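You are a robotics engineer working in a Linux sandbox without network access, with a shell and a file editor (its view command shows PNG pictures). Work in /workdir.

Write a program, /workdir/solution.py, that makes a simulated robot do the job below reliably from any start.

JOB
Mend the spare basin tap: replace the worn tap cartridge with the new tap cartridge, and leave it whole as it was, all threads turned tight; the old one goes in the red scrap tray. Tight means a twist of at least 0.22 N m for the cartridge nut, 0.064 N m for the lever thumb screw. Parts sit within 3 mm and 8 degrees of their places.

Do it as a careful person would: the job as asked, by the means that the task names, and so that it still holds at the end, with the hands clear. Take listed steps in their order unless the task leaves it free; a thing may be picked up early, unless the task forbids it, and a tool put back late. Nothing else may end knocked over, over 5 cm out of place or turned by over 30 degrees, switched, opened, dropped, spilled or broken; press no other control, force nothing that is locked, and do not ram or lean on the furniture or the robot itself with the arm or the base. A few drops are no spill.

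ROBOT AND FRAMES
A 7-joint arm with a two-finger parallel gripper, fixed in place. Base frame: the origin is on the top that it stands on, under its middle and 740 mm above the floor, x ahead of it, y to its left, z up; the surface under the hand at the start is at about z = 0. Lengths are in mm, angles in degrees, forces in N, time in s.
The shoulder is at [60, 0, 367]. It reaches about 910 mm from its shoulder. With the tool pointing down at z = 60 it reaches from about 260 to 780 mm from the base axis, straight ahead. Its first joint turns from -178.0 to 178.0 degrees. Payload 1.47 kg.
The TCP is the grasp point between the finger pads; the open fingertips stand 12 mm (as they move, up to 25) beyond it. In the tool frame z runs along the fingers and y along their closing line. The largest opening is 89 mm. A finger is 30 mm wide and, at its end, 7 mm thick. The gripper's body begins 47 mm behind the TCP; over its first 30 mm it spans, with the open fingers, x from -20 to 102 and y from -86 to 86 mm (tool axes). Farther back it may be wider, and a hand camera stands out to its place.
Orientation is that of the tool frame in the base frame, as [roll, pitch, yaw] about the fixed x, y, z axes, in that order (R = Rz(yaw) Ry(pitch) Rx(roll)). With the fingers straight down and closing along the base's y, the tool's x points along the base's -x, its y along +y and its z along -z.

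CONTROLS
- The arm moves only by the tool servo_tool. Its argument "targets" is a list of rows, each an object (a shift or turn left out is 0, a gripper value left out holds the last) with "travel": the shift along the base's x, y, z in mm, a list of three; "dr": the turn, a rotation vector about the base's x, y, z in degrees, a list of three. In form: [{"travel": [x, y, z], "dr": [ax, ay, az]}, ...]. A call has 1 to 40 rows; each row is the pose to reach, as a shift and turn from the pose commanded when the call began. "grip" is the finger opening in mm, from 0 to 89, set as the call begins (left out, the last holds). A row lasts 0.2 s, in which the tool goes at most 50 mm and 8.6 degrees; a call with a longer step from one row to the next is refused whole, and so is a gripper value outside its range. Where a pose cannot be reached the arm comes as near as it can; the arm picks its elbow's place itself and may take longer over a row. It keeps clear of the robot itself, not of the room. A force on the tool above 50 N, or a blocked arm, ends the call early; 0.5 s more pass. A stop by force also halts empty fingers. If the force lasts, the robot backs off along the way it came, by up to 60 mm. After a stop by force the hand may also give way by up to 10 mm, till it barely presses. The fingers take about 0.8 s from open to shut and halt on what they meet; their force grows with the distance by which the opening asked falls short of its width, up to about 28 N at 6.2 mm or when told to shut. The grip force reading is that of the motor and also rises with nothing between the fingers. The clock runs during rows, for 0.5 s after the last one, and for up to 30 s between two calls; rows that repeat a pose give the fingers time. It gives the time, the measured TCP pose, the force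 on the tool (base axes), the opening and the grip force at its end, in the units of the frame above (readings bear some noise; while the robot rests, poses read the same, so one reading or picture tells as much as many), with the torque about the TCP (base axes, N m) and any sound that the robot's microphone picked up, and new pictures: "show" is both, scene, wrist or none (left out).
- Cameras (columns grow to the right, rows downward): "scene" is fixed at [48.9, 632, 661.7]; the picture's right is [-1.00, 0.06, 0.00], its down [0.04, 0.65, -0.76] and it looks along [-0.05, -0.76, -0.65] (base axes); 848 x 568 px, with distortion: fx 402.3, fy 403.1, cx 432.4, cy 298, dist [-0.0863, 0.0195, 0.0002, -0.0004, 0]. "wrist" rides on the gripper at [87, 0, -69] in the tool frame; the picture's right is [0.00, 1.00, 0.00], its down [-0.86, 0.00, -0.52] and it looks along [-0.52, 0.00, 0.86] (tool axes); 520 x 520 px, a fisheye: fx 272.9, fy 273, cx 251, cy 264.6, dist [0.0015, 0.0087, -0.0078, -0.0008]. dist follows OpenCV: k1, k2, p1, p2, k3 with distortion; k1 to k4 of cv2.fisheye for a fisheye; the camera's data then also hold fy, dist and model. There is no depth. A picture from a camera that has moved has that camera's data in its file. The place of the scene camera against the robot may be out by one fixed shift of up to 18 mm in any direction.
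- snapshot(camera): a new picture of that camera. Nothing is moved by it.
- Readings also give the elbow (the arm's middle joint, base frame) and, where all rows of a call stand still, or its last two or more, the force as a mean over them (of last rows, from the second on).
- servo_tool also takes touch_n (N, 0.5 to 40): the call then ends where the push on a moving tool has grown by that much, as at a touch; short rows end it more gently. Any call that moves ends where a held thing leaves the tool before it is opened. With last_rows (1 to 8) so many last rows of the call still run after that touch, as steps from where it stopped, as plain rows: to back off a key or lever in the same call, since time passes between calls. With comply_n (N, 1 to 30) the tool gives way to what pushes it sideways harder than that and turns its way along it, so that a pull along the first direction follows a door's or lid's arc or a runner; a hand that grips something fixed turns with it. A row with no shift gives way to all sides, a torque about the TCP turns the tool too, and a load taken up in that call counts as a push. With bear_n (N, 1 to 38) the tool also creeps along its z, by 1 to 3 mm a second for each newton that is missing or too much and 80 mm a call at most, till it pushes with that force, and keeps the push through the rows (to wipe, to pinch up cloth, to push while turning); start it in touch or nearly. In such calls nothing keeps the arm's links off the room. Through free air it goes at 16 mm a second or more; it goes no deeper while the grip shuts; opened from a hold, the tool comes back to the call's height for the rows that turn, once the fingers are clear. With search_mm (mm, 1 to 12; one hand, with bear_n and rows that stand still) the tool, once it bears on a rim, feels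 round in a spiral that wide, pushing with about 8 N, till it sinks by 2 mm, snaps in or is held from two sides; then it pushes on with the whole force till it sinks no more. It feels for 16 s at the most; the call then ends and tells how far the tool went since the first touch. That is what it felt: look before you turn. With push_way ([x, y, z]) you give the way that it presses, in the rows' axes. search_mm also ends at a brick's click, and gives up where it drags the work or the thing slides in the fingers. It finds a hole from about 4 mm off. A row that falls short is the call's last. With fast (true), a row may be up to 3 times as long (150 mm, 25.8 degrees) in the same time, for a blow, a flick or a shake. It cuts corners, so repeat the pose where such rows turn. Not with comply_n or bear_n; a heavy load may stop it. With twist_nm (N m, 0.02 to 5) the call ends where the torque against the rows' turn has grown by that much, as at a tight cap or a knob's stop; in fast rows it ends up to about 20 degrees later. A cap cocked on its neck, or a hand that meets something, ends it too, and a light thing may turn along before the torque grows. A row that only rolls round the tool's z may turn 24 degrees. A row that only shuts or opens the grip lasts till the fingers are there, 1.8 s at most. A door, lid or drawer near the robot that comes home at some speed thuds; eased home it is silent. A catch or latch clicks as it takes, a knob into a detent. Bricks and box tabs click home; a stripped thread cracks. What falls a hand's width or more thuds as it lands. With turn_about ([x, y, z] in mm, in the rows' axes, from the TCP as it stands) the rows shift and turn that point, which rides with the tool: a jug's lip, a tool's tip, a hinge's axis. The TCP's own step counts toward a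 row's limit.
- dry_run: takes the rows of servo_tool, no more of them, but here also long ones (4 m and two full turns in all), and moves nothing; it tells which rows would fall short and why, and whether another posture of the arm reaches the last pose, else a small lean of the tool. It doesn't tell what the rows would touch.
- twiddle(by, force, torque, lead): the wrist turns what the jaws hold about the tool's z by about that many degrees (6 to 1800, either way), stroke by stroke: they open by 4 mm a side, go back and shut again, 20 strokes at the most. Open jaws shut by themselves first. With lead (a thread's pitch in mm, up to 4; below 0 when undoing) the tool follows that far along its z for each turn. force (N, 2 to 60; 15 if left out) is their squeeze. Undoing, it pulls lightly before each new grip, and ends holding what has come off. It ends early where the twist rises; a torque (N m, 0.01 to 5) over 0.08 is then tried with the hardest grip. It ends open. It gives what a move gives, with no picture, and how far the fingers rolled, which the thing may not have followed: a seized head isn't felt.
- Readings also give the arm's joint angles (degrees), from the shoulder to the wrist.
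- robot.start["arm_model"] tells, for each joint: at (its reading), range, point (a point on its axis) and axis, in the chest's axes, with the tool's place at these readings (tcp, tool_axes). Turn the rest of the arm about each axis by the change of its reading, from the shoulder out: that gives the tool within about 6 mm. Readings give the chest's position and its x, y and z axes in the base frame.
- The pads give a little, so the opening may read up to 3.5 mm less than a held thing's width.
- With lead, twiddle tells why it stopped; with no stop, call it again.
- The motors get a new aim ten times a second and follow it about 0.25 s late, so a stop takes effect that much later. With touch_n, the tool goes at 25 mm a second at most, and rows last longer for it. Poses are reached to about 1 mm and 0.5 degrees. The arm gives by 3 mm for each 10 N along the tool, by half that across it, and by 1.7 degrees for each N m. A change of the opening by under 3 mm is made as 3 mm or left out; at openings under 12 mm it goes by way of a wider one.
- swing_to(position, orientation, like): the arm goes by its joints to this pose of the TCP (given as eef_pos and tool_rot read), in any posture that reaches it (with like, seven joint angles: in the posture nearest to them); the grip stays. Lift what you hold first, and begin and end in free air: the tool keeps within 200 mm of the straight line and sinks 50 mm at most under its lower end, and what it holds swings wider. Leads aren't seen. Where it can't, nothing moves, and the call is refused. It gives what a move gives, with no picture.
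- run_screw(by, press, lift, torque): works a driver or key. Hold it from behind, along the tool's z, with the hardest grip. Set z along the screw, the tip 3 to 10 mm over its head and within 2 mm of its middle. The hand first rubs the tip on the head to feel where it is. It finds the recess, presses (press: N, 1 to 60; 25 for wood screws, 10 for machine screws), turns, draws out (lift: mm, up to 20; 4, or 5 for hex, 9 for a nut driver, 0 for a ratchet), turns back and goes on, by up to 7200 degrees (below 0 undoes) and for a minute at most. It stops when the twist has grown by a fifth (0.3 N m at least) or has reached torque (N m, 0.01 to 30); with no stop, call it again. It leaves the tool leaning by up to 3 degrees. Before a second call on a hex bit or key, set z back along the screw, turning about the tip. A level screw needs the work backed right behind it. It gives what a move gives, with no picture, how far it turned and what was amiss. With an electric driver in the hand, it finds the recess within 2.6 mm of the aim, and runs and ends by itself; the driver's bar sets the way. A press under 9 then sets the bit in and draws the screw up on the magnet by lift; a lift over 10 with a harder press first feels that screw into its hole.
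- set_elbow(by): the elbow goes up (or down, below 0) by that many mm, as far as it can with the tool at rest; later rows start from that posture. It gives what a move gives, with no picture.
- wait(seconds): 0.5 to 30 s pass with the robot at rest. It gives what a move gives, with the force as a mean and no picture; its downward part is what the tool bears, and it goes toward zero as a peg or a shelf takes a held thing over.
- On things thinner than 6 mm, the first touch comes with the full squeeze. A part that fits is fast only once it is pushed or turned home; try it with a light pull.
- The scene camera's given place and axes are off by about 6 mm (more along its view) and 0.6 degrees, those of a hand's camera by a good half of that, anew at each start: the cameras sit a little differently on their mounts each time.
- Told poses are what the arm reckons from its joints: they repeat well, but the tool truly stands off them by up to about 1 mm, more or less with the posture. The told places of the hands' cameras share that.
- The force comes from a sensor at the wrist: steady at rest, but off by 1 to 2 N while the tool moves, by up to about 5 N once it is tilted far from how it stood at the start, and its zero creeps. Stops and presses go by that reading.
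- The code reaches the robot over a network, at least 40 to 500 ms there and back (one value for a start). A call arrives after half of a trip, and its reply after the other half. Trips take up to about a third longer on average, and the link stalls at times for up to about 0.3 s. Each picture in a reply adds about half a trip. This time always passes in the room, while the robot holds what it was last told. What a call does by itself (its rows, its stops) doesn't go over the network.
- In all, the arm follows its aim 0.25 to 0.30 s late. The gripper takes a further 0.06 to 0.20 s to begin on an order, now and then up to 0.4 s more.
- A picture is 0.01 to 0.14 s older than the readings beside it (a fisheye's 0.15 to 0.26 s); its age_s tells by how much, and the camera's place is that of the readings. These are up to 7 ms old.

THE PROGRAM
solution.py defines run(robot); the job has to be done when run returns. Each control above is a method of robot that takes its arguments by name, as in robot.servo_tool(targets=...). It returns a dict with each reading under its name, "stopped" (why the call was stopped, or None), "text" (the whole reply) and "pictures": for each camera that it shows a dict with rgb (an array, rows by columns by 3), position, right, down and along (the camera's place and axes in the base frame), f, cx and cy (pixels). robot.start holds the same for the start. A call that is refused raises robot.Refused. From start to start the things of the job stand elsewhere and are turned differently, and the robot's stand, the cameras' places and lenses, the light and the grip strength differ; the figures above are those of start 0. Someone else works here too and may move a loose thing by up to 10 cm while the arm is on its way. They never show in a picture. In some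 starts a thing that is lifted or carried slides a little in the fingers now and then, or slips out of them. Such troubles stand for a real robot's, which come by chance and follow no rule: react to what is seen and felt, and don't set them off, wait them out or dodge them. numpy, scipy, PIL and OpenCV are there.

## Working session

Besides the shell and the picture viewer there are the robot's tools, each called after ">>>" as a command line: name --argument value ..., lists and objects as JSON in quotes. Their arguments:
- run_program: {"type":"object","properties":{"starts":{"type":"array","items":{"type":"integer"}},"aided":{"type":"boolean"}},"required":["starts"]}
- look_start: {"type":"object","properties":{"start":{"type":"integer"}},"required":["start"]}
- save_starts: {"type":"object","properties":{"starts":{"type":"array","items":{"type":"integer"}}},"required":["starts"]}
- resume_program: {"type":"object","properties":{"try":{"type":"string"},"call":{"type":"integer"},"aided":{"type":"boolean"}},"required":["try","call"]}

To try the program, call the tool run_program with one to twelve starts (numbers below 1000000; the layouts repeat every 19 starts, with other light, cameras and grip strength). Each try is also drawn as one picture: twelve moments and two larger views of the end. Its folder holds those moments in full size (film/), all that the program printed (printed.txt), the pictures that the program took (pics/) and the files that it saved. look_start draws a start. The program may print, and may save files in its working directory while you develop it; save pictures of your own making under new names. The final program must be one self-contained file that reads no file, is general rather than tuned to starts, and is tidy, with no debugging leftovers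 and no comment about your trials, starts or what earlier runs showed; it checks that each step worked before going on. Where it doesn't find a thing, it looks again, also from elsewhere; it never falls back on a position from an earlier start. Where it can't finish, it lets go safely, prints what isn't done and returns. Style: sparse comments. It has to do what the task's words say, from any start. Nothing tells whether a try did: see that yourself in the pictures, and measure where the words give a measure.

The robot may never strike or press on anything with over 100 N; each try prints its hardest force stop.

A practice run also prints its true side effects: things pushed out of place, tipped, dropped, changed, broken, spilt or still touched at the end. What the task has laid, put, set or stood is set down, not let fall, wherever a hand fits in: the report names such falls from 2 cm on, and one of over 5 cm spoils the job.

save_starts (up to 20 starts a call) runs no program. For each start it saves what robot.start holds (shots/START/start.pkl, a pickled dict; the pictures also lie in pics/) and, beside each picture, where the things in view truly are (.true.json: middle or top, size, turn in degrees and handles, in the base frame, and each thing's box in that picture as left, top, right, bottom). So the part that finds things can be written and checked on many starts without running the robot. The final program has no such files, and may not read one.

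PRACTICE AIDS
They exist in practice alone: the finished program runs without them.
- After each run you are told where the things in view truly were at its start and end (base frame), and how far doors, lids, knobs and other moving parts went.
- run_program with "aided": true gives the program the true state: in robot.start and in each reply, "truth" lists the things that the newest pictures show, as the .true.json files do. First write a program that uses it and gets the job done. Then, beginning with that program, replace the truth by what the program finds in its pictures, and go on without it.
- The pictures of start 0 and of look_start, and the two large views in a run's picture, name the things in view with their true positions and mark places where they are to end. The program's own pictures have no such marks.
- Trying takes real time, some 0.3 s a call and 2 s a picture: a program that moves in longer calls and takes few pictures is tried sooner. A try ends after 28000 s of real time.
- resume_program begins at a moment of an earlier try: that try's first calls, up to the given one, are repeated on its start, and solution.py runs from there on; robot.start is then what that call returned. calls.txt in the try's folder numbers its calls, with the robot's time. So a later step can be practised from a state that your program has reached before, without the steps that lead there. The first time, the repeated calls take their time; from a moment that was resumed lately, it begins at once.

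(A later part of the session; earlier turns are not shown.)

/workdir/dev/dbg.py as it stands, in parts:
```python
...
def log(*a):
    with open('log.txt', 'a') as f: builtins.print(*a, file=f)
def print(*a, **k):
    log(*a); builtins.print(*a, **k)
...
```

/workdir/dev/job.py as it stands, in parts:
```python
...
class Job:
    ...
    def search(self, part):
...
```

View /workdir/runs/031_start119/film.png

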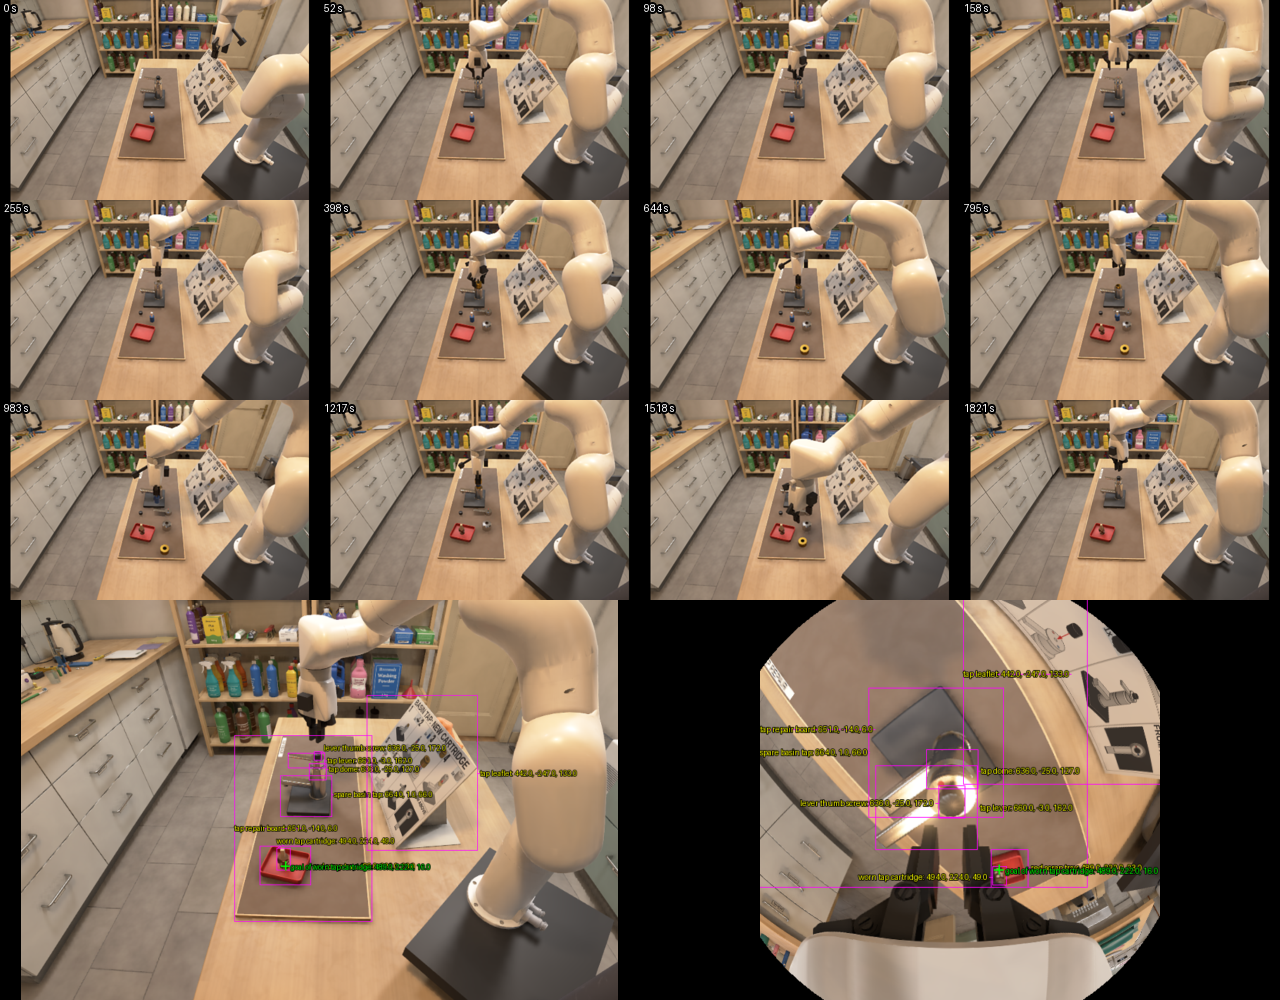

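```bash
cd /workdir; sed -n '455,492p;575,606p' runs/031_start119/log.txt | cut -c1-260 | grep -v "= fit_plate\|= quality"
```

```text
#349 travel<take_cartridge<fit {'grip': 28.0} t668.2 p[529.6, 127.9, 219.7] r[179.8, 0.0, -15.2] F[0.3, 0.6, 0.1] M[-0.07, 0.06, -0.01] op28.0/0.1 j7 24.3  
#350 view_from<take_cartridge<fit  t669.5 p[529.8, 128.3, 139.7] r[179.8, 0.0, -15.0] F[0.2, 0.6, 0.1] M[-0.07, 0.04, -0.01] op28.0/0.1 j7 19.0  
#351 look look<view_from<take_cartridge new c [525,128,45] y33 t0; c nut [340,212,25] y-164 t0; dome [434,106,32] y136 t0; lever [528,46,27] y135 t0; screw [609,143,22] y135 t0; worn c [494,224,49] y135 t0; red scrap tray [489,222,23] y-148 t0; spare basin tap
#352 view_from<take_cartridge<fit  t672.2 p[529.6, 127.8, 140.2] r[179.6, 0.0, 45.0] F[0.1, 0.7, 0.0] M[-0.09, 0.03, -0.01] op28.0/0.1 j7 -35.3  
#353 look look<view_from<take_cartridge new c [525,128,45] y33 t0; c nut [340,212,25] y-164 t0; dome [434,106,32] y136 t0; lever [528,46,27] y135 t0; screw [609,143,22] y135 t0; worn c [494,224,49] y135 t0; red scrap tray [489,222,23] y-148 t0; spare basin tap
#354 view_from<take_cartridge<fit  t674.9 p[529.6, 127.9, 140.0] r[179.8, 0.1, 104.8] F[0.1, 0.6, 0.1] M[-0.08, 0.01, -0.01] op28.0/0.1 j7 -91.6  
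#355 look look<view_from<take_cartridge new c [525,128,45] y33 t0; c nut [340,212,25] y-164 t0; dome [434,106,32] y136 t0; lever [528,46,27] y135 t0; screw [609,143,22] y135 t0; worn c [494,224,49] y135 t0; red scrap tray [489,222,23] y-148 t0; spare basin tap
   = fit_cartridge (array([524.61, 128.41,  12.  ]), np.float64(302.32294422137625), np.float64(0.928814788111607))
#356 view_from<take_cartridge<fit  t680.3 p[525.2, 128.2, 130.1] r[180.0, 0.0, 32.4] F[0.0, 0.9, 0.1] M[-0.11, 0.01, -0.02] op28.0/0.1 j7 -24.6  
#357 look look<view_from<take_cartridge new c [525,128,45] y33 t0; c nut [340,212,25] y-164 t0; dome [434,106,32] y136 t0; lever [528,46,27] y135 t0; screw [609,143,22] y135 t0; worn c [494,224,49] y135 t0; red scrap tray [489,222,23] y-148 t0; spare basin tap
   = fit_cartridge (array([524.94, 128.48,  12.  ]), np.float64(303.13541296429446), np.float64(0.9414788769248583))
#358 take_cartridge<fit  t682.4 p[523.8, 128.3, 130.2] r[180.0, 0.0, 32.5] F[0.2, 0.8, 0.2] M[-0.09, 0.03, -0.02] op28.0/0.0 j7 -24.5  
#359 lower_and_clasp<take_cartridge<fit  t683.3 p[523.5, 128.3, 126.3] r[-179.9, 0.0, 32.5] F[0.1, 0.6, 0.0] M[-0.07, 0.02, 0.0] op28.0/0.1 j7 -24.7  
#360 touch<lower_and_clasp<take_cartridge {'touch_n': 4} t685.8 p[523.7, 128.5, 80.3] r[-179.9, 0.0, 32.5] F[0.2, 0.7, 0.1] M[-0.1, 0.04, 0.0] op28.0/0.0 j7 -28.1  
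#361 clasp<lower_and_clasp<take_cartridge {'grip': 0} t687.1 p[523.7, 128.5, 80.3] r[-179.9, 0.0, 32.5] F[0.2, 0.7, 0.2] M[-0.08, 0.05, 0.0] op10.0/26.8 j7 -28.1  
#362 release<take_cartridge<fit {'grip': 28.0} t688.4 p[523.6, 128.7, 81.5] r[-179.9, 0.0, 32.5] F[0.2, 0.8, 0.0] M[-0.11, 0.03, 0.0] op28.0/0.0 j7 -28.1  
#363 take_cartridge<fit  t691.7 p[523.7, 128.4, 81.0] r[-180.0, 0.2, -57.8] F[0.1, 0.7, 0.1] M[-0.1, 0.03, -0.01] op28.0/0.0 j7 49.0  
#364 lower_and_clasp<take_cartridge<fit  t692.5 p[523.8, 128.8, 81.0] r[-180.0, 0.2, -57.7] F[0.1, 0.8, 0.1] M[-0.09, 0.02, -0.01] op28.0/0.1 j7 49.0  
#365 touch<lower_and_clasp<take_cartridge {'touch_n': 4} t693.4 p[523.8, 128.8, 81.0] r[-180.0, 0.2, -57.7] F[0.0, 0.7, 0.0] M[-0.09, 0.01, -0.01] op28.0/0.1 j7 49.0  
#366 clasp<lower_and_clasp<take_cartridge {'grip': 0} t694.7 p[523.5, 128.8, 80.8] r[-180.0, 0.2, -57.7] F[0.0, 0.7, 0.0] M[-0.07, 0.02, -0.01] op10.0/26.9 j7 49.0  
#367 lift<take_cartridge<fit {'touch_n': 14} t696.8 p[524.0, 128.7, 101.2] r[-180.0, 0.2, -57.7] F[0.2, 0.8, -0.4] M[-0.1, 0.03, -0.01] op10.0/26.5 j7 50.9  
#368 lift<take_cartridge<fit  t698.5 p[523.1, 128.4, 220.6] r[179.8, 0.0, -57.8] F[0.3, 0.6, -0.1] M[-0.08, 0.06, 0.0] op10.0/26.6 j7 63.4  
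   == take_cartridge [] True cpu 3.6
#369 travel<over_tap<lower_on  t701.9 p[641.1, -25.3, 219.9] r[-180.0, -0.2, 45.2] F[0.0, 0.6, -0.1] M[-0.07, 0.0, -0.01] op10.0/27.2 j7 -58.1  
#370 look look<over_tap<lower_on new c [642,-25,178] y135 t1; c nut [340,212,25] y-164 t0; dome [434,106,32] y136 t0; lever [528,46,27] y135 t0; screw [609,143,22] y135 t0; worn c [494,224,49] y135 t0; spare basin tap [667,2,66] y135 t0; red scrap tray [489,22
   == over_tap [] (array([640.56, -24.94,   0.  ]), np.float64(45.32842474245956)) cpu 0.1
#371 lower_on<fit  t703.3 p[641.1, -25.4, 201.7] r[-180.0, -0.2, 45.1] F[0.1, 0.8, 0.0] M[-0.1, 0.02, -0.01] op10.0/26.7 j7 -58.5  
#372 touch<lower_on<fit {'touch_n': 3} t705.0 p[640.7, -24.1, 191.0] r[-180.0, -0.2, 45.1] F[-0.5, 0.9, 0.3] M[-0.07, 0.06, -0.01] op10.0/26.6 j7 -58.7 stopped in row 5: touch 
#373 lower_on<fit  t705.9 p[640.4, -25.6, 195.1] r[179.5, 0.4, 45.1] F[0.1, 0.7, -0.1] M[-0.09, 0.02, -0.01] op10.0/27.2 j7 -58.1  
#374 lower_on<fit  t707.0 p[639.8, -27.0, 194.9] r[-180.0, 0.3, 45.6] F[0.0, 1.1, -0.3] M[-0.14, 0.01, -0.01] op10.0/26.9 j7 -58.9  
#375 touch<lower_on<fit {'touch_n': 3} t708.1 p[640.1, -27.4, 193.5] r[-180.0, 0.3, 45.6] F[0.3, 0.7, 0.6] M[-0.12, 0.03, 0.0] op10.0/26.7 j7 -58.9 stopped in row 3: touch 
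#376 lower_on<fit  t709.0 p[639.3, -27.1, 197.6] r[-180.0, -0.2, 45.6] F[0.2, 0.6, -0.4] M[-0.07, 0.04, -0.01] op10.0/27.1 j7 -59.1  
#377 lower_on<fit  t710.1 p[641.2, -24.0, 196.9] r[-180.0, -0.2, 45.1] F[0.2, 0.6, -0.2] M[-0.08, 0.04, -0.01] op10.0/27.1 j7 -58.3  
#378 touch<lower_on<fit {'touch_n': 3} t711.6 p[641.4, -24.3, 191.4] r[-179.9, -0.1, 45.1] F[-0.4, 0.7, 0.0] M[-0.11, 0.05, -0.01] op10.0/27.1 j7 -58.5 stopped in row 4: touch 
#379 lower_on<fit  t712.5 p[641.4, -24.3, 195.7] r[-180.0, -0.2, 45.1] F[0.2, 0.8, -0.1] M[-0.1, 0.03, -0.01] op10.0/26.8 j7 -58.3  
#380 lower_on<fit  t713.5 p[640.7, -26.1, 195.8] r[179.5, -0.2, 45.6] F[0.1, 0.7, -0.1] M[-0.09, 0.01, -0.01] op10.0/27.4 j7 -58.7  
#381 touch<lower_on<fit {'touch_n': 3} t714.9 p[640.0, -24.8, 191.5] r[179.6, -0.2, 45.6] F[-0.1, 1.6, 0.5] M[-0.06, 0.06, -0.01] op10.0/26.8 j7 -58.8 stopped in row 4: touch 
#451 view_from<take_cartridge<fit  t842.1 p[515.0, 100.2, 139.6] r[179.8, 0.1, 105.1] F[-0.2, 0.5, 0.1] M[-0.05, -0.01, 0.01] op27.6/0.0 j7 -90.9  
#452 look look<view_from<take_cartridge new c [512,102,45] y135 t0; c nut [340,212,25] y-164 t0; dome [434,106,32] y136 t0; lever [528,46,27] y135 t0; screw [609,143,22] y135 t0; worn c [494,224,49] y135 t0; red scrap tray [489,222,23] y-148 t0; spare basin ta
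   = fit_cartridge (array([511.32,  99.85,  12.  ]), np.float64(46.746441883351295), np.float64(0.9478361475499987))
#453 view_from<take_cartridge<fit  t846.7 p[510.5, 99.9, 130.0] r[179.8, 0.2, 136.9] F[0.0, 0.9, 0.1] M[-0.11, 0.01, 0.01] op27.6/0.0 j7 -120.2  
#454 look look<view_from<take_cartridge new c [512,102,45] y135 t0; c nut [340,212,25] y-164 t0; dome [434,106,32] y136 t0; lever [528,46,27] y135 t0; screw [609,143,22] y135 t0; worn c [494,224,49] y135 t0; red scrap tray [489,222,23] y-148 t0; spare basin ta
   = fit_cartridge (array([511.2 ,  99.95,  12.  ]), np.float64(40.92473305705471), np.float64(0.9294926005844784))
#455 take_cartridge<fit  t848.7 p[510.6, 98.3, 130.1] r[179.7, 0.2, 136.9] F[0.0, 0.9, 0.0] M[-0.12, 0.01, 0.0] op27.6/0.0 j7 -120.3  
#456 lower_and_clasp<take_cartridge<fit  t849.6 p[511.1, 98.6, 125.9] r[179.7, 0.2, 136.9] F[0.2, 0.6, 0.2] M[-0.08, 0.04, 0.01] op27.6/0.0 j7 -120.2  
#457 touch<lower_and_clasp<take_cartridge {'touch_n': 4} t852.1 p[510.7, 98.8, 81.0] r[179.8, 0.2, 136.9] F[0.0, 0.6, 0.3] M[-0.08, 0.0, 0.01] op27.6/0.0 j7 -119.5  
#458 clasp<lower_and_clasp<take_cartridge {'grip': 0} t853.3 p[510.6, 98.8, 80.8] r[179.8, 0.2, 136.9] F[0.0, 0.7, 0.3] M[-0.09, 0.0, 0.01] op10.0/27.3 j7 -119.5  
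#459 release<take_cartridge<fit {'grip': 28.0} t854.6 p[510.6, 98.8, 80.8] r[179.8, 0.2, 136.9] F[0.0, 0.7, 0.3] M[-0.09, 0.01, 0.01] op28.0/0.1 j7 -119.5  
#460 take_cartridge<fit  t857.9 p[511.0, 98.6, 81.1] r[180.0, -0.1, 46.9] F[-0.1, 0.5, 0.0] M[-0.06, -0.01, 0.01] op28.0/0.2 j7 -43.6  
#461 lower_and_clasp<take_cartridge<fit  t858.8 p[511.0, 98.6, 81.2] r[180.0, -0.1, 47.0] F[-0.2, 0.4, 0.0] M[-0.05, -0.02, 0.01] op28.0/0.1 j7 -43.6  
#462 touch<lower_and_clasp<take_cartridge {'touch_n': 4} t859.7 p[511.0, 98.6, 81.1] r[180.0, -0.1, 47.0] F[-0.1, 0.5, 0.0] M[-0.06, -0.01, 0.0] op28.0/0.0 j7 -43.6  
#463 clasp<lower_and_clasp<take_cartridge {'grip': 0} t861.0 p[510.9, 98.6, 81.0] r[180.0, -0.1, 47.0] F[0.0, 0.5, 0.0] M[-0.06, 0.0, 0.01] op10.0/27.2 j7 -43.7  
#464 lift<take_cartridge<fit {'touch_n': 14} t863.0 p[510.2, 98.3, 101.1] r[180.0, -0.1, 47.0] F[-0.3, 0.7, 0.0] M[-0.09, -0.03, 0.01] op10.0/26.6 j7 -42.5  
#465 lift<take_cartridge<fit  t864.7 p[510.5, 98.2, 219.9] r[180.0, 0.0, 47.0] F[-0.1, 0.5, -0.1] M[-0.07, -0.01, 0.0] op10.0/26.6 j7 -36.7  
   == take_cartridge [] True cpu 3.9
#466 travel<over_tap<lower_on  t866.5 p[640.0, -25.5, 219.5] r[179.9, -0.2, 45.4] F[-0.1, 0.7, 0.0] M[-0.09, -0.01, 0.01] op10.0/27.3 j7 -55.4  
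#467 look look<over_tap<lower_on new c [641,-24,175] y135 t0; c nut [340,212,25] y-164 t0; dome [434,106,32] y136 t0; lever [528,46,27] y135 t0; screw [609,143,22] y135 t0; worn c [494,224,49] y135 t0; spare basin tap [667,2,66] y135 t0; red scrap tray [489,22
   == over_tap [] (array([640.28, -24.44,   0.  ]), np.float64(45.327957672621125)) cpu 0.1
#468 lower_on<fit  t867.9 p[640.0, -24.4, 202.1] r[179.9, -0.2, 45.4] F[-0.1, 0.7, -0.2] M[-0.09, 0.0, 0.01] op10.0/26.7 j7 -55.7  
#469 touch<lower_on<fit {'touch_n': 3} t871.0 p[640.0, -24.2, 172.8] r[179.9, -0.2, 45.4] F[0.0, 0.5, 0.6] M[-0.07, -0.01, 0.01] op10.0/26.6 j7 -56.3 stopped in row 12: touch 
#470 bear<lower_on<fit {'bear_n': 5, 'comply_n': 1.5} t875.1 p[640.9, -24.4, 172.8] r[179.7, -0.1, 45.3] F[-1.1, 0.4, 5.2] M[-0.03, -0.01, 0.0] op10.0/26.8 j7 -55.8  
#471 lower_on<fit  t876.4 p[640.0, -24.2, 188.4] r[-179.9, -0.1, 45.3] F[0.4, 0.4, -0.4] M[-0.11, -0.09, 0.0] op10.0/26.8 j7 -55.6  
#472 lower_on<fit  t877.4 p[639.3, -24.6, 188.7] r[179.9, -0.5, 45.4] F[2.7, 1.1, -0.8] M[-0.05, -0.25, 0.0] op10.0/27.2 j7 -55.9  
#473 touch<lower_on<fit {'touch_n': 3} t879.6 p[639.5, -24.7, 172.6] r[-179.9, -0.4, 45.4] F[2.2, 2.3, 0.3] M[-0.01, -0.15, 0.0] op10.0/26.6 j7 -56.3 stopped in row 8: touch 
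#474 bear<lower_on<fit {'bear_n': 5, 'comply_n': 1.5} t883.7 p[640.0, -24.9, 172.5] r[-179.8, -0.2, 45.1] F[0.8, 1.8, 4.7] M[0.02, -0.18, 0.01] op10.0/26.6 j7 -55.6  
#475 lower_on<fit  t885.0 p[639.2, -24.4, 188.2] r[180.0, -0.1, 45.6] F[2.6, 2.1, -1.5] M[0.0, -0.29, 0.0] op10.0/26.9 j7 -55.4  
#476 lower_on<fit  t886.1 p[639.9, -24.0, 188.8] r[-179.8, 0.3, 45.6] F[-0.5, 0.6, -0.5] M[-0.08, -0.08, 0.0] op10.0/27.0 j7 -55.1  
#477 touch<lower_on<fit {'touch_n': 3} t888.2 p[640.7, -23.6, 172.8] r[-179.9, 0.3, 45.6] F[-0.2, 0.5, 0.9] M[-0.09, -0.02, 0.0] op10.0/26.4 j7 -55.3 stopped in row 8: touch 
```

```bash
cd /workdir; sed -n '768,846p' runs/031_start119/log.txt | cut -c1-200 | grep -v "= fit_plate\|= quality"
```

```text
   == fit ['new cartridge'] None cpu 19.7
#611 travel<take<fit  t1157.8 p[639.8, -23.5, 219.5] r[179.9, 0.0, 45.7] F[0.3, 1.1, 0.0] M[-0.17, 0.05, 0.01] op15.2/0.0 j7 -49.0  
#612 travel<take<fit {'grip': 59.0} t1160.1 p[338.8, 210.7, 219.1] r[179.8, -0.1, 1.2] F[0.1, 1.1, -0.1] M[-0.15, 0.01, 0.01] op59.6/0.0 j7 32.6  
#613 take<fit  t1161.8 p[339.6, 211.0, 95.4] r[-180.0, 0.2, 1.1] F[0.1, 1.0, -0.2] M[-0.13, 0.02, 0.02] op59.2/0.1 j7 40.9  
#614 look look<sight<take new c [642,-23,128] y135 t0; c nut [339,212,25] y-164 t0; dome [433,106,32] y136 t0; lever [528,46,27] y135 t0; screw [609,143,22] y135 t0; worn c [494,224,49] y135 t0; red s
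   == sight ['cartridge nut'] ('[341.06 210.8   12.  ] tilt 0 axis 0 x 1.2', [array([-0.55,  1.07,  0.  ]), array([-1.26,  1.29,  0.  ])]) cpu 0.0
#615 take<fit  t1162.8 p[340.3, 211.9, 95.7] r[-180.0, 0.1, 1.1] F[0.1, 1.0, -0.1] M[-0.15, 0.02, 0.03] op59.2/0.0 j7 41.0  
#616 lower_and_clasp<take<fit  t1163.7 p[340.2, 212.0, 85.4] r[-180.0, 0.2, 1.1] F[0.1, 1.0, 0.3] M[-0.14, 0.03, 0.02] op59.2/0.1 j7 42.4  
#617 touch<lower_and_clasp<take {'touch_n': 4} t1166.2 p[340.2, 212.4, 40.7] r[-180.0, 0.1, 1.1] F[0.1, 1.0, -0.2] M[-0.14, 0.02, 0.02] op59.2/0.0 j7 46.9  
#618 clasp<lower_and_clasp<take {'grip': 0} t1168.1 p[340.2, 212.1, 40.9] r[-179.9, 0.1, 1.1] F[-0.5, 0.5, 3.1] M[-0.15, 0.05, 0.01] op42.4/26.3 j7 46.9  
#619 lift<take<fit {'touch_n': 14} t1170.2 p[340.1, 211.9, 60.5] r[-179.9, 0.1, 1.1] F[0.1, 1.0, -0.8] M[-0.15, 0.02, 0.02] op42.4/26.2 j7 45.3  
#620 lift<take<fit  t1172.2 p[340.1, 211.7, 220.3] r[-179.9, 0.1, 1.1] F[0.2, 1.0, -0.8] M[-0.14, 0.04, 0.02] op42.0/25.7 j7 31.8  
   == take ['cartridge nut'] True cpu 0.1
#621 travel<over_tap<lower_on  t1175.5 p[640.2, -23.7, 219.9] r[179.9, 0.0, 45.2] F[-0.3, 0.9, -1.0] M[-0.13, -0.03, 0.02] op42.0/25.8 j7 -48.1  
#622 look look<over_tap<lower_on new c [642,-23,128] y135 t0; c nut [640,-24,201] y-114 t0; dome [433,106,32] y136 t0; lever [528,46,27] y135 t0; screw [609,143,22] y135 t0; worn c [494,224,49] y135 t
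   == over_tap [] (array([640.4 , -24.65,   0.  ]), np.float64(45.346612957431326)) cpu 0.1
#623 lower_on<fit  t1177.7 p[640.9, -24.6, 182.6] r[179.9, 0.0, 45.1] F[-0.1, 1.0, -0.7] M[-0.15, 0.0, 0.02] op42.0/26.2 j7 -48.2  
#624 touch<lower_on<fit {'touch_n': 3} t1181.0 p[640.5, -24.1, 147.5] r[-180.0, 0.0, 45.2] F[0.0, 1.0, 0.6] M[-0.13, 0.08, 0.02] op42.0/25.7 j7 -48.2 stopped in row 13: touch 
#625 bear<lower_on<fit {'bear_n': 5, 'comply_n': 1.5} t1185.1 p[640.9, -23.7, 147.3] r[180.0, 0.0, 45.3] F[-1.9, 1.6, 5.1] M[-0.07, 0.06, -0.02] op42.4/26.1 j7 -48.2  
#626 lower_on<fit  t1186.6 p[639.1, -24.7, 168.8] r[180.0, 0.1, 45.3] F[-0.1, 1.2, -0.9] M[-0.17, -0.02, 0.01] op42.4/25.8 j7 -48.2  
#627 lower_on<fit  t1187.6 p[637.9, -26.0, 168.9] r[180.0, 0.1, 45.3] F[0.0, 1.1, -0.7] M[-0.16, 0.0, 0.02] op42.4/27.0 j7 -48.4  
#628 touch<lower_on<fit {'touch_n': 3} t1189.4 p[638.5, -25.6, 159.9] r[179.9, -0.1, 45.4] F[0.0, 1.2, -1.0] M[-0.14, -0.03, 0.01] op42.4/26.4 j7 -48.4 stopped in row 6: touch 
#629 lower_on<fit  t1190.5 p[637.7, -26.9, 172.1] r[179.9, -0.1, 45.4] F[0.1, 0.9, -0.9] M[-0.14, 0.04, 0.01] op42.0/25.6 j7 -48.5  
#630 lower_on<fit  t1191.6 p[641.6, -24.3, 172.6] r[179.9, -0.1, 45.4] F[-0.1, 1.0, -0.9] M[-0.14, -0.01, 0.01] op42.0/25.3 j7 -48.2  
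#631 touch<lower_on<fit {'touch_n': 3} t1194.2 p[640.8, -23.7, 147.7] r[179.9, -0.1, 45.4] F[-0.7, 1.1, 0.2] M[-0.15, 0.01, 0.03] op42.0/25.7 j7 -48.2 stopped in row 10: touch 
#632 bear<lower_on<fit {'bear_n': 5, 'comply_n': 1.5} t1198.3 p[640.9, -23.8, 147.6] r[-180.0, -0.1, 45.2] F[-0.5, 1.4, 4.3] M[-0.29, -0.09, -0.01] op42.0/24.5 j7 -48.0  
#633 lower_on<fit  t1199.8 p[639.9, -23.9, 168.7] r[-179.7, 0.5, 45.2] F[-0.1, 1.0, -1.2] M[-0.15, 0.01, 0.01] op42.0/25.5 j7 -47.7  
#634 lower_on<fit  t1200.9 p[639.4, -26.5, 168.7] r[-179.7, 0.4, 45.2] F[-0.2, 0.9, -0.8] M[-0.13, -0.02, 0.02] op42.0/25.5 j7 -48.0  
#635 touch<lower_on<fit {'touch_n': 3} t1203.2 p[639.9, -25.0, 148.2] r[-179.6, 0.4, 45.2] F[0.7, 2.1, -1.4] M[-0.09, -0.11, 0.02] op41.2/24.6 j7 -47.9 stopped in row 8: touch 
#636 bear<lower_on<fit {'bear_n': 5, 'comply_n': 1.5} t1207.3 p[640.4, -25.2, 148.1] r[-179.7, 0.4, 45.6] F[-1.2, 2.5, 5.4] M[-0.18, -0.02, 0.01] op41.2/23.4 j7 -48.2  
#637 lower_on<fit  t1208.5 p[639.0, -24.8, 168.0] r[-179.6, 0.4, 45.7] F[0.1, 0.9, -1.0] M[-0.14, 0.01, 0.01] op41.2/23.6 j7 -48.2  
#638 lower_on<fit  t1209.6 p[638.6, -22.3, 168.3] r[-179.6, 0.4, 45.2] F[0.0, 1.1, -0.8] M[-0.17, 0.0, 0.02] op41.2/22.9 j7 -47.5  
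#639 touch<lower_on<fit {'touch_n': 3} t1211.9 p[639.4, -22.6, 151.0] r[-179.7, 0.4, 45.2] F[0.3, 1.1, 0.1] M[-0.16, 0.0, 0.02] op41.2/23.6 j7 -47.5 stopped in row 8: touch 
#640 bear<lower_on<fit {'bear_n': 5, 'comply_n': 1.5} t1216.0 p[640.1, -24.7, 147.9] r[179.9, 0.2, 45.1] F[-0.9, 0.2, 5.3] M[-0.16, 0.07, -0.02] op41.2/23.3 j7 -47.4  
#641 lower_on<fit  t1217.2 p[639.3, -24.2, 169.4] r[-179.5, 0.2, 45.1] F[-0.2, 1.2, -1.0] M[-0.17, -0.02, 0.01] op41.2/23.6 j7 -47.7  
#642 lower_on<fit  t1218.3 p[638.5, -23.8, 169.5] r[-179.6, 0.1, 45.2] F[-0.1, 1.1, -0.8] M[-0.16, 0.0, 0.01] op41.2/23.2 j7 -47.7  
#643 touch<lower_on<fit {'touch_n': 3} t1220.8 p[638.1, -24.7, 148.1] r[-179.6, 0.1, 45.1] F[0.1, 0.4, 0.7] M[-0.14, -0.02, -0.01] op41.2/23.2 j7 -47.7 stopped in row 9: touch 
#644 bear<lower_on<fit {'bear_n': 5, 'comply_n': 1.5} t1224.9 p[638.1, -24.4, 147.9] r[179.9, 0.1, 45.3] F[1.0, 0.5, 4.6] M[-0.13, 0.1, -0.02] op41.2/22.8 j7 -47.5  
#645 lower_on<fit  t1226.2 p[637.1, -25.1, 169.2] r[-179.7, 0.2, 45.4] F[-0.2, 0.6, -0.2] M[-0.1, -0.01, 0.01] op41.2/23.4 j7 -47.8  
#646 lower_on<fit  t1227.3 p[641.5, -25.2, 168.5] r[-179.6, 0.1, 45.4] F[0.0, 0.9, -0.8] M[-0.14, 0.01, 0.02] op41.2/23.3 j7 -47.9  
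#647 touch<lower_on<fit {'touch_n': 3} t1229.6 p[640.8, -25.1, 151.0] r[-179.6, 0.2, 45.4] F[-0.3, 1.0, 0.4] M[-0.14, 0.02, 0.02] op41.2/22.8 j7 -47.8 stopped in row 8: touch 
#648 bear<lower_on<fit {'bear_n': 5, 'comply_n': 1.5} t1233.7 p[640.8, -24.8, 150.9] r[-179.8, 0.3, 45.5] F[-1.2, 1.1, 4.8] M[-0.19, 0.09, 0.0] op41.2/23.6 j7 -47.6  
#649 lower_on<fit  t1235.1 p[640.5, -24.7, 169.4] r[-179.7, 0.3, 45.5] F[0.0, 1.1, -0.9] M[-0.16, 0.02, 0.01] op41.2/23.9 j7 -47.7  
#650 lower_on<fit  t1236.2 p[638.0, -26.7, 169.5] r[-179.7, 0.3, 45.5] F[0.0, 1.0, -0.9] M[-0.13, 0.0, 0.02] op41.2/23.8 j7 -47.9  
#651 touch<lower_on<fit {'touch_n': 3} t1238.5 p[638.3, -26.8, 150.8] r[-179.7, 0.2, 45.5] F[0.4, 1.0, 0.3] M[-0.13, 0.02, 0.02] op41.2/23.4 j7 -47.8 stopped in row 8: touch 
#652 bear<lower_on<fit {'bear_n': 5, 'comply_n': 1.5} t1242.5 p[638.8, -26.5, 150.8] r[-179.7, 0.0, 45.2] F[0.7, 1.5, 4.1] M[-0.15, 0.11, 0.01] op41.2/23.6 j7 -47.5  
#653 lower_on<fit  t1243.8 p[637.5, -26.4, 169.2] r[-179.7, 0.1, 45.1] F[0.0, 1.2, -0.9] M[-0.17, 0.01, 0.02] op41.2/24.1 j7 -47.5  
#654 lower_on<fit  t1244.9 p[641.3, -23.2, 168.6] r[179.8, 0.1, 45.6] F[-0.1, 1.1, -0.5] M[-0.17, -0.01, 0.02] op41.2/23.8 j7 -47.2  
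#655 touch<lower_on<fit {'touch_n': 3} t1247.2 p[640.9, -23.0, 151.0] r[179.8, 0.2, 45.6] F[-0.3, 1.0, 0.3] M[-0.16, 0.03, 0.02] op41.2/23.6 j7 -47.1 stopped in row 8: touch 
#656 bear<lower_on<fit {'bear_n': 5, 'comply_n': 1.5} t1251.3 p[641.3, -22.9, 150.9] r[-180.0, 0.2, 45.2] F[0.1, 1.1, 4.4] M[-0.13, 0.07, 0.01] op41.2/23.4 j7 -46.8  
#657 lower_on<fit  t1252.5 p[639.9, -22.8, 168.4] r[-179.9, 0.4, 45.3] F[-0.3, 1.1, -0.8] M[-0.17, -0.03, 0.02] op41.2/24.4 j7 -46.7  
#658 lower_on<fit  t1253.6 p[638.8, -27.0, 169.5] r[-180.0, 0.4, 45.8] F[-0.3, 1.2, -0.7] M[-0.16, -0.03, 0.02] op41.2/23.3 j7 -47.6  
#659 touch<lower_on<fit {'touch_n': 3} t1255.9 p[639.3, -27.2, 150.8] r[-180.0, 0.3, 45.8] F[0.1, 1.2, 0.1] M[-0.11, -0.02, 0.01] op41.2/23.3 j7 -47.6 stopped in row 8: touch 
#660 bear<lower_on<fit {'bear_n': 5, 'comply_n': 1.5} t1260.0 p[639.7, -26.9, 150.7] r[-179.7, 0.4, 45.5] F[0.0, 1.4, 4.7] M[-0.16, 0.1, 0.01] op41.2/23.4 j7 -47.5  
#661 lower_on<fit  t1261.3 p[638.1, -27.1, 168.8] r[-179.6, 0.5, 45.5] F[0.0, 1.1, -0.7] M[-0.16, 0.02, 0.03] op41.2/23.6 j7 -47.4  
#662 lower_on<fit  t1262.3 p[639.5, -22.1, 169.6] r[179.9, 0.0, 45.5] F[-0.2, 1.0, -0.7] M[-0.14, -0.02, 0.02] op41.2/24.0 j7 -46.9  
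#663 touch<lower_on<fit {'touch_n': 3} t1264.6 p[640.1, -22.1, 151.1] r[179.9, 0.0, 45.5] F[0.0, 1.2, 0.4] M[-0.19, 0.02, 0.03] op41.2/23.5 j7 -46.8 stopped in row 8: touch 
#664 bear<lower_on<fit {'bear_n': 5, 'comply_n': 1.5} t1268.7 p[640.6, -22.6, 150.8] r[-179.5, 0.5, 45.4] F[-1.4, 1.1, 4.0] M[-0.23, 0.05, 0.0] op41.2/24.0 j7 -46.8  
#665 lower_on<fit  t1270.2 p[639.3, -22.1, 169.1] r[180.0, -0.1, 45.4] F[-0.1, 1.2, -1.0] M[-0.19, 0.0, 0.02] op41.2/23.6 j7 -46.8  
#666 lower_on<fit  t1271.2 p[637.4, -25.5, 169.1] r[180.0, -0.1, 45.4] F[0.2, 1.1, -0.9] M[-0.17, 0.04, 0.02] op41.2/23.3 j7 -47.2  
#667 touch<lower_on<fit {'touch_n': 3} t1273.6 p[636.6, -24.6, 148.0] r[180.0, -0.1, 45.5] F[-0.9, 2.6, -3.4] M[-0.19, -0.04, 0.04] op41.2/23.6 j7 -47.1 stopped in row 9: touch 
#668 bear<lower_on<fit {'bear_n': 5, 'comply_n': 1.5} t1277.7 p[637.0, -25.0, 148.0] r[-179.7, -0.1, 45.4] F[-1.2, 1.4, 4.2] M[-0.16, -0.03, 0.02] op41.2/22.9 j7 -47.2  
#669 lower_on<fit  t1279.0 p[634.2, -24.8, 167.3] r[-179.7, 0.4, 45.4] F[0.0, 1.1, -0.8] M[-0.16, 0.01, 0.02] op41.2/23.4 j7 -46.9  
#670 lower_on<fit  t1280.0 p[640.6, -23.5, 167.4] r[-179.7, 0.4, 45.4] F[-0.2, 1.2, -0.8] M[-0.18, -0.01, 0.02] op41.2/23.6 j7 -46.7  
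#671 touch<lower_on<fit {'touch_n': 3} t1282.3 p[641.1, -23.3, 150.8] r[-179.7, 0.4, 45.4] F[0.1, 1.1, 0.1] M[-0.14, -0.02, 0.02] op41.2/23.2 j7 -46.7 stopped in row 8: touch 
#672 bear<lower_on<fit {'bear_n': 5, 'comply_n': 1.5} t1286.4 p[641.0, -22.8, 150.8] r[-179.8, 0.2, 45.2] F[-1.7, 1.9, 5.2] M[-0.16, 0.07, 0.0] op41.2/23.8 j7 -46.3  
#673 lower_on<fit  t1287.6 p[640.5, -23.6, 169.1] r[-179.8, 0.2, 45.1] F[-0.4, 0.8, -0.7] M[-0.12, -0.05, 0.02] op41.2/23.9 j7 -46.4  
#674 lower_on<fit  t1288.7 p[636.4, -28.7, 169.0] r[-179.9, 0.2, 45.7] F[-0.4, 1.3, -0.5] M[-0.17, -0.05, 0.03] op41.2/23.2 j7 -47.5  
#675 touch<lower_on<fit {'touch_n': 3} t1291.0 p[637.0, -27.6, 150.9] r[-179.8, 0.1, 45.7] F[0.4, 2.0, 0.8] M[-0.09, -0.04, 0.02] op41.2/22.9 j7 -47.3 stopped in row 8: touch 
#676 bear<lower_on<fit {'bear_n': 5, 'comply_n': 1.5} t1295.1 p[637.7, -28.4, 150.7] r[-179.5, -0.2, 45.4] F[0.7, 1.6, 4.4] M[-0.04, -0.01, 0.01] op41.2/23.7 j7 -47.6  
#677 lower_on<fit  t1296.4 p[636.1, -28.3, 168.4] r[180.0, 0.4, 45.4] F[0.0, 0.9, -0.6] M[-0.13, 0.01, 0.02] op41.2/23.7 j7 -46.8  
#678 lower_on<fit  t1297.5 p[642.4, -21.4, 169.0] r[180.0, 0.3, 45.4] F[-0.4, 0.6, -0.9] M[-0.1, -0.01, 0.02] op41.2/23.1 j7 -46.1  
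#679 touch<lower_on<fit {'touch_n': 3} t1299.4 p[641.7, -21.3, 154.7] r[-179.9, 0.4, 45.4] F[-2.6, 0.1, -0.2] M[-0.16, 0.0, 0.03] op41.2/23.0 j7 -46.0 stopped in row 7: touch 
#680 lower_on<fit  t1301.5 p[641.8, -21.7, 170.9] r[-179.9, -0.1, 45.4] F[-0.2, 1.0, -0.8] M[-0.15, -0.01, 0.02] op41.2/23.5 j7 -46.5  
TROUBLE fit ['cartridge nut', 0] it does not go on call 680
#681 park<withdraw  t1303.0 p[641.6, -21.6, 219.3] r[-179.9, -0.1, 45.4] F[-0.2, 0.9, -0.7] M[-0.13, -0.01, 0.01] op41.2/23.8 j7 -46.6  
   == free_places ['cartridge nut'] [(array([ 707.03, -171.66,   41.  ]), np.float64(225.34661295743132)), (array([ 692.64, -157.76,   41.  ]), np.float64(255.34661295743132))] cpu 0.2
```

```bash
cd /workdir; sed -n '846,910p' runs/031_start119/log.txt | grep -v "= fit_plate\|= quality" | sed -E 's/new c .*(spare basin tap [^;]*).*/\1/' | cut -c1-210; grep -o "^#[0-9]* look\|spare basin tap [^;]*" runs/031_start119/log.txt | paste -s | fold -w 3000 | tail -c 900
```

```text
   == free_places ['cartridge nut'] [(array([ 707.03, -171.66,   41.  ]), np.float64(225.34661295743132)), (array([ 692.64, -157.76,   41.  ]), np.float64(255.34661295743132))] cpu 0.2
#682 travel<park<withdraw  t1305.7 p[707.6, -171.5, 219.3] r[-179.9, -0.1, 45.4] F[-0.3, 1.0, -0.7] M[-0.15, -0.04, 0.02] op41.2/23.1 j7 -60.1  
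#683 put_down<park<withdraw  t1307.7 p[707.9, -171.7, 101.2] r[-179.9, -0.1, 45.4] F[-0.2, 0.9, -0.9] M[-0.13, -0.02, 0.02] op41.2/24.1 j7 -59.9  
#684 touch<put_down<park {'touch_n': 3} t1310.4 p[707.5, -171.8, 56.8] r[-179.9, -0.1, 45.4] F[-0.2, 0.9, -0.8] M[-0.12, -0.02, 0.02] op41.2/23.5 j7 -59.9  
#685 touch<put_down<park {'touch_n': 2} t1312.5 p[707.8, -172.2, 44.1] r[-179.9, -0.1, 45.4] F[0.0, 0.6, 0.2] M[-0.12, -0.04, 0.03] op41.2/23.3 j7 -59.9 stopped in row 8: touch 
#686 release<put_down<park {'grip': 60.4} t1314.8 p[707.3, -171.6, 43.2] r[-179.9, -0.1, 45.4] F[-0.3, 0.8, 0.3] M[-0.12, -0.04, 0.02] op60.4/0.0 j7 -59.8  
#687 put_down<park<withdraw  t1316.2 p[707.2, -171.9, 98.7] r[-179.9, -0.1, 45.4] F[-0.1, 0.7, 0.2] M[-0.1, -0.01, 0.01] op60.4/0.1 j7 -59.8  
   == put_down [] [ 707.8 -172.2   12. ] tilt 0 axis 113 x 45.3 cpu 0.0
#688 look look<sight<park spare basin tap [664,1,66] y134 t0
   == sight ['cartridge nut'] ('[ 708.45 -172.85   12.  ] tilt 0 axis 113 x 45.3', [array([-0.55,  1.07,  0.  ]), array([-1.26,  1.29,  0.  ])]) cpu 0.0
#689 withdraw  t1319.5 p[707.6, -171.3, 249.4] r[-179.9, -0.1, 45.4] F[-0.1, 1.0, -0.2] M[-0.13, 0.0, 0.01] op60.4/0.2 j7 -59.8  
#690 look_from<survey<search {'grip': 89} t1324.2 p[647.0, -44.1, 241.1] r[-179.9, 0.0, -110.8] F[-0.4, 1.3, 0.2] M[-0.17, -0.05, 0.0] op88.4/0.0 j7 97.9  
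#691 look_from<survey<search {'grip': 89} t1325.7 p[637.9, -24.8, 239.7] r[-180.0, 0.0, -134.0] F[-0.2, 0.9, 0.2] M[-0.12, -0.02, 0.02] op88.4/0.0 j7 121.6  
#692 look look<look_from<survey spare basin tap [664,1,66] y134 t0
#693 look_from<survey<search {'grip': 89} t1330.7 p[637.5, -25.1, 239.3] r[179.9, 0.0, 24.9] F[-0.3, 0.8, 0.3] M[-0.11, -0.04, 0.01] op88.4/0.0 j7 -27.9  
#694 look_from<survey<search {'grip': 89} t1334.4 p[637.8, -24.6, 239.4] r[179.9, 0.2, 136.1] F[-0.2, 0.7, 0.1] M[-0.1, -0.03, 0.02] op88.4/0.1 j7 -133.8  
#695 look look<look_from<survey spare basin tap [664,1,66] y134 t0
#696 look_from<survey<search {'grip': 89} t1338.1 p[637.8, -25.4, 328.9] r[179.9, 0.0, 45.9] F[-0.2, 0.9, 0.2] M[-0.13, -0.02, 0.03] op88.4/0.1 j7 -48.0  
#697 look look<look_from<survey spare basin tap [664,1,66] y134 t0
#698 look_from<survey<search {'grip': 89} t1341.8 p[638.0, -25.1, 238.8] r[179.9, 0.0, -44.1] F[-0.2, 0.9, 0.1] M[-0.12, -0.02, 0.02] op88.4/0.0 j7 38.1  
#699 look look<look_from<survey spare basin tap [664,1,66] y134 t0
   = fit_pose (np.float64(38.5), '[ 709.94 -174.63    9.41] tilt 2 axis 143 x -8.4')
   = fit_pose (np.float64(32.9), '[ 708.55 -173.2    35.67] tilt 174 axis -48 x -178.0')
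   = fit_pose (np.float64(38.4), '[ 709.33 -174.2    10.  ] tilt 1 axis 113 x -6.0')
   = fit_pose (np.float64(38.5), '[ 709.4  -174.86    9.31] tilt 2 axis 89 x -12.1')
   = fit_pose (np.float64(38.7), '[ 709.65 -174.57    9.6 ] tilt 2 axis 135 x 11.5')
   = fit_pose (np.float64(38.4), '[ 709.57 -175.13    8.96] tilt 2 axis 87 x 8.3')
   = fit_pose (np.float64(16.4), '[ 697.16 -161.24   19.55] tilt 80 axis -49 x -2.2')
   = fit_pose (np.float64(10.1), '[493.19 161.41  31.4 ] tilt 61 axis 124 x 128.9')
#700 look_from<inspect<search  t1358.2 p[709.2, -173.8, 218.9] r[179.9, 0.3, -133.8] F[0.0, 0.8, 0.2] M[-0.11, 0.01, 0.02] op88.4/0.0 j7 108.9  
#701 look look<look_from<inspect spare basin tap [664,1,66] y134 t0
#702 look_from<inspect<search  t1362.3 p[708.9, -173.8, 218.5] r[179.7, 0.1, -13.7] F[-0.5, 0.8, 0.2] M[-0.11, -0.07, 0.02] op88.4/0.0 j7 -2.7  
#703 look look<look_from<inspect spare basin tap [664,1,66] y134 t0
#704 look_from<inspect<search  t1366.3 p[709.3, -173.3, 218.9] r[-179.9, 0.2, 106.3] F[-0.2, 1.0, -0.1] M[-0.14, -0.03, 0.02] op88.4/0.1 j7 -114.6  
#705 look look<look_from<inspect spare basin tap [664,1,66] y134 t0
   = fit_pose (np.float64(36.9), '[ 708.06 -172.88    9.65] tilt 0 axis 0 x 0.2')
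   == inspect ['cartridge nut'] (np.float64(0.4258345576920833), '[ 708.06 -172.88   12.  ] tilt 0 axis 0 x 0.0') cpu 1.4
   == search ['cartridge nut'] [ 708.06 -172.88   12.  ] tilt 0 axis 0 x 0.0 cpu 14.9
   == recover ['cartridge nut'] None cpu 14.9
#706 travel<take<fit {'grip': 59.0} t1371.3 p[708.0, -172.2, 218.9] r[-179.9, 0.1, -0.1] F[-0.2, 0.8, -0.3] M[-0.11, -0.03, 0.01] op58.4/0.1 j7 -15.6  
#707 take<fit  t1373.0 p[707.4, -172.1, 95.1] r[-179.9, 0.1, 0.0] F[-0.4, 0.8, 0.1] M[-0.11, -0.05, 0.02] op58.4/0.1 j7 -15.8  
#708 look look<sight<take spare basin tap [664,1,66] y134 t0
   == sight ['cartridge nut'] ('[ 709.06 -173.73   12.  ] tilt 0 axis 0 x 0.0', [array([-0.55,  1.07,  0.  ]), array([-1.26,  1.29,  0.  ]), array([0.01, 0.92, 0.  ])]) cpu 0.0
#709 take<fit  t1374.1 p[707.3, -172.1, 95.3] r[-179.9, 0.1, 0.0] F[-0.5, 0.7, 0.1] M[-0.09, -0.06, 0.02] op58.4/0.0 j7 -15.8  
#710 lower_and_clasp<take<fit  t1375.0 p[708.5, -172.8, 85.3] r[-179.9, 0.0, 0.0] F[-0.5, 0.7, 0.0] M[-0.1, -0.06, 0.02] op58.4/0.0 j7 -15.8  
#711 touch<lower_and_clasp<take {'touch_n': 4} t1377.5 p[707.5, -171.9, 40.2] r[-179.9, 0.1, 0.0] F[-0.2, 1.1, 0.2] M[-0.16, -0.01, 0.03] op58.4/0.0 j7 -15.8  
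#712 clasp<lower_and_clasp<take {'grip': 0} t1379.5 p[707.6, -171.8, 40.5] r[-179.9, 0.1, 0.0] F[-0.1, 1.2, 0.3] M[-0.16, -0.01, 0.03] op42.4/26.6 j7 -15.8  
#713 lift<take<fit {'touch_n': 14} t1381.6 p[707.9, -172.1, 59.8] r[-179.9, 0.1, 0.0] F[-0.4, 0.8, -0.9] M[-0.1, -0.05, 0.02] op42.4/26.7 j7 -15.8  
#714 lift<take<fit  t1383.7 p[707.9, -171.5, 217.9] r[-179.9, 0.2, 0.0] F[-0.2, 0.8, -1.0] M[-0.11, -0.02, 0.02] op42.4/27.4 j7 -15.6  
   == take ['cartridge nut'] True cpu 0.1
DROP cartridge nut call 714
#715 travel<over_tap<lower_on {'grip': 49.4} t1385.7 p[662.5, -73.5, 219.2] r[-180.0, -0.1, 30.1] F[-0.3, 0.8, 0.1] M[-0.11, -0.04, 0.02] op49.6/0.1 j7 -35.2  ['heard: thud']
#716 travel<over_tap<lower_on {'grip': 0} t1387.2 p[662.6, -73.5, 219.1] r[-180.0, -0.1, 30.1] F[-0.3, 0.8, 0.0] M[-0.1, -0.03, 0.02] op0.0/19.8 j7 -35.2  
TROUBLE fit ['cartridge nut', 1] it slipped out of the fingers call 716
#717 withdraw  t1388.5 p[662.9, -73.4, 249.3] r[-180.0, -0.1, 30.1] F[-0.3, 1.0, 0.1] M[-0.14, -0.02, 0.02] op0.0/19.9 j7 -35.3  
#718 travel<over_tap<recover  t1389.6 p[662.4, -73.4, 218.2] r[-180.0, 0.0, 30.1] F[-0.8, 1.0, -0.1] M[-0.13, -0.1, 0.03] op0.0/19.8 j7 -35.2  
#719 travel<over_tap<recover  t1390.8 p[640.5, -25.0, 220.9] r[179.9, 0.1, 45.7] F[-0.1, 0.6, 0.2] M[-0.07, 0.0, 0.02] op0.0/20.6 j7 -44.9  
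#720 look look<over_tap<recover spare basin tap [664,1,66] y134 t0
   == over_tap [] (array([636.73, -24.04,   0.  ]), np.float64(44.095740482015295)) cpu 0.1
#721 feel_top<recover<fit  t1392.0 p[637.3, -24.0, 220.8] r[179.9, 0.1, 45.7] F[-0.4, 1.0, 0.0] M[-0.13, -0.05, 0.02] op0.0/19.4 j7 -44.8  
#732 look	#733 look	spare basin tap [664,1,66] y134 t0	#734 look	#735 look	spare basin tap [664,1,66] y134 t0	#736 look	#737 look	spare basin tap [664,1,66] y134 t0	#738 look	#739 look	spare basin tap [664,1,66] y134 t0	#740 look	#741 look	spare basin tap [664,1,66] y134 t0	#763 look	#764 look	#765 look	spare basin tap [664,1,66] y134 t0	#766 look	#767 look	spare basin tap [664,1,66] y134 t0	#768 look	#769 look	spare basin tap [664,1,66] y134 t0	#772 look	spare basin tap [664,1,66] y134 t0	#780 look	spare basin tap [664,1,66] y134 t0	#798 look	spare basin tap [664,1,66] y134 t0	#806 look	spare basin tap [664,1,66] y134 t0	#820 look	spare basin tap [664,1,66] y134 t0	#828 look	spare basin tap [664,1,66] y134 t0	#844 look	spare basin tap [664,1,66] y134 t0	#845 look	spare basin tap [664,1,66] y134 t0	#848 look	spare basin tap [664,1,66] y134 t0	#856 look	spare basin tap [664,1,66] y134 t0
```

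```bash
cd /workdir; cat > /tmp/pk.py <<'E'
import glob,re,collections
S=collections.defaultdict(list)
for f in sorted(glob.glob('runs/0[12][0-9]_*/log.txt')+glob.glob('runs/03*/log.txt')):
    if int(f[5:8])<17: continue
    zs=[];b=0
    for l in open(f):
        if 'touch<lower_on' in l:
            zs.append(float(re.search(r' p\[[^,]*,[^,]*, ([-\d.]+)\]',l).group(1)))
        elif 'bear<lower_on' in l: b+=1
        elif '== lower_on' in l:
            name=re.search(r"\['(.*)'\]",l).group(1)
            S[name].append((len(zs)-(name=='thumb screw'),b,f[5:-8],True)); zs=[];b=0
        elif l.startswith('TROUBLE'):
            if zs: S[re.search(r"\['(.*)',",l).group(1)].append((len(zs),b,f[5:-8],False))
            zs=[];b=0
for k,v in S.items():
    print(k,'ok',sorted(collections.Counter(x[0] for x in v if x[3]).items()),'late',[x[:3] for x in v if x[3] and x[0]>3],'fail',[x[:3] for x in v if not x[3]])
E
python3 /tmp/pk.py
```

```text
new cartridge ok [(1, 52), (2, 7), (3, 1), (4, 1), (5, 2)] late [(4, 0, '017_start50'), (5, 0, '023_start93'), (5, 0, '029_start112')] fail [(15, 4, '017_start57'), (15, 6, '029_start113'), (15, 4, '031_start119'), (15, 11, '031_start119')]
cartridge nut ok [(1, 57), (2, 5)] late [] fail [(15, 7, '017_start56'), (3, 0, '017_start61'), (2, 0, '023_start87'), (16, 0, '023_start97'), (15, 13, '031_start119')]
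dome ok [(1, 51), (2, 4), (3, 6), (9, 1)] late [(9, 0, '021_start74')] fail [(2, 0, '023_start95'), (2, 0, '024_start95'), (2, 0, '025_start95')]
lever ok [(1, 30), (2, 16), (3, 3), (4, 1), (5, 1), (6, 2), (8, 2), (9, 1)] late [(6, 0, '021_start74'), (5, 0, '023_start93'), (8, 1, '023_start94'), (8, 0, '029_start112'), (9, 0, '029_start113'), (6, 0, '029_start117'), (4, 0, '031_start125')] fail [(16, 0, '023_start88'), (16, 0, '029_start110'), (2, 0, '029_start113'), (2, 0, '029_start116'), (15, 7, '031_start110'), (16, 0, '031_start124')]
thumb screw ok [(1, 51), (2, 3)] late [] fail []
```

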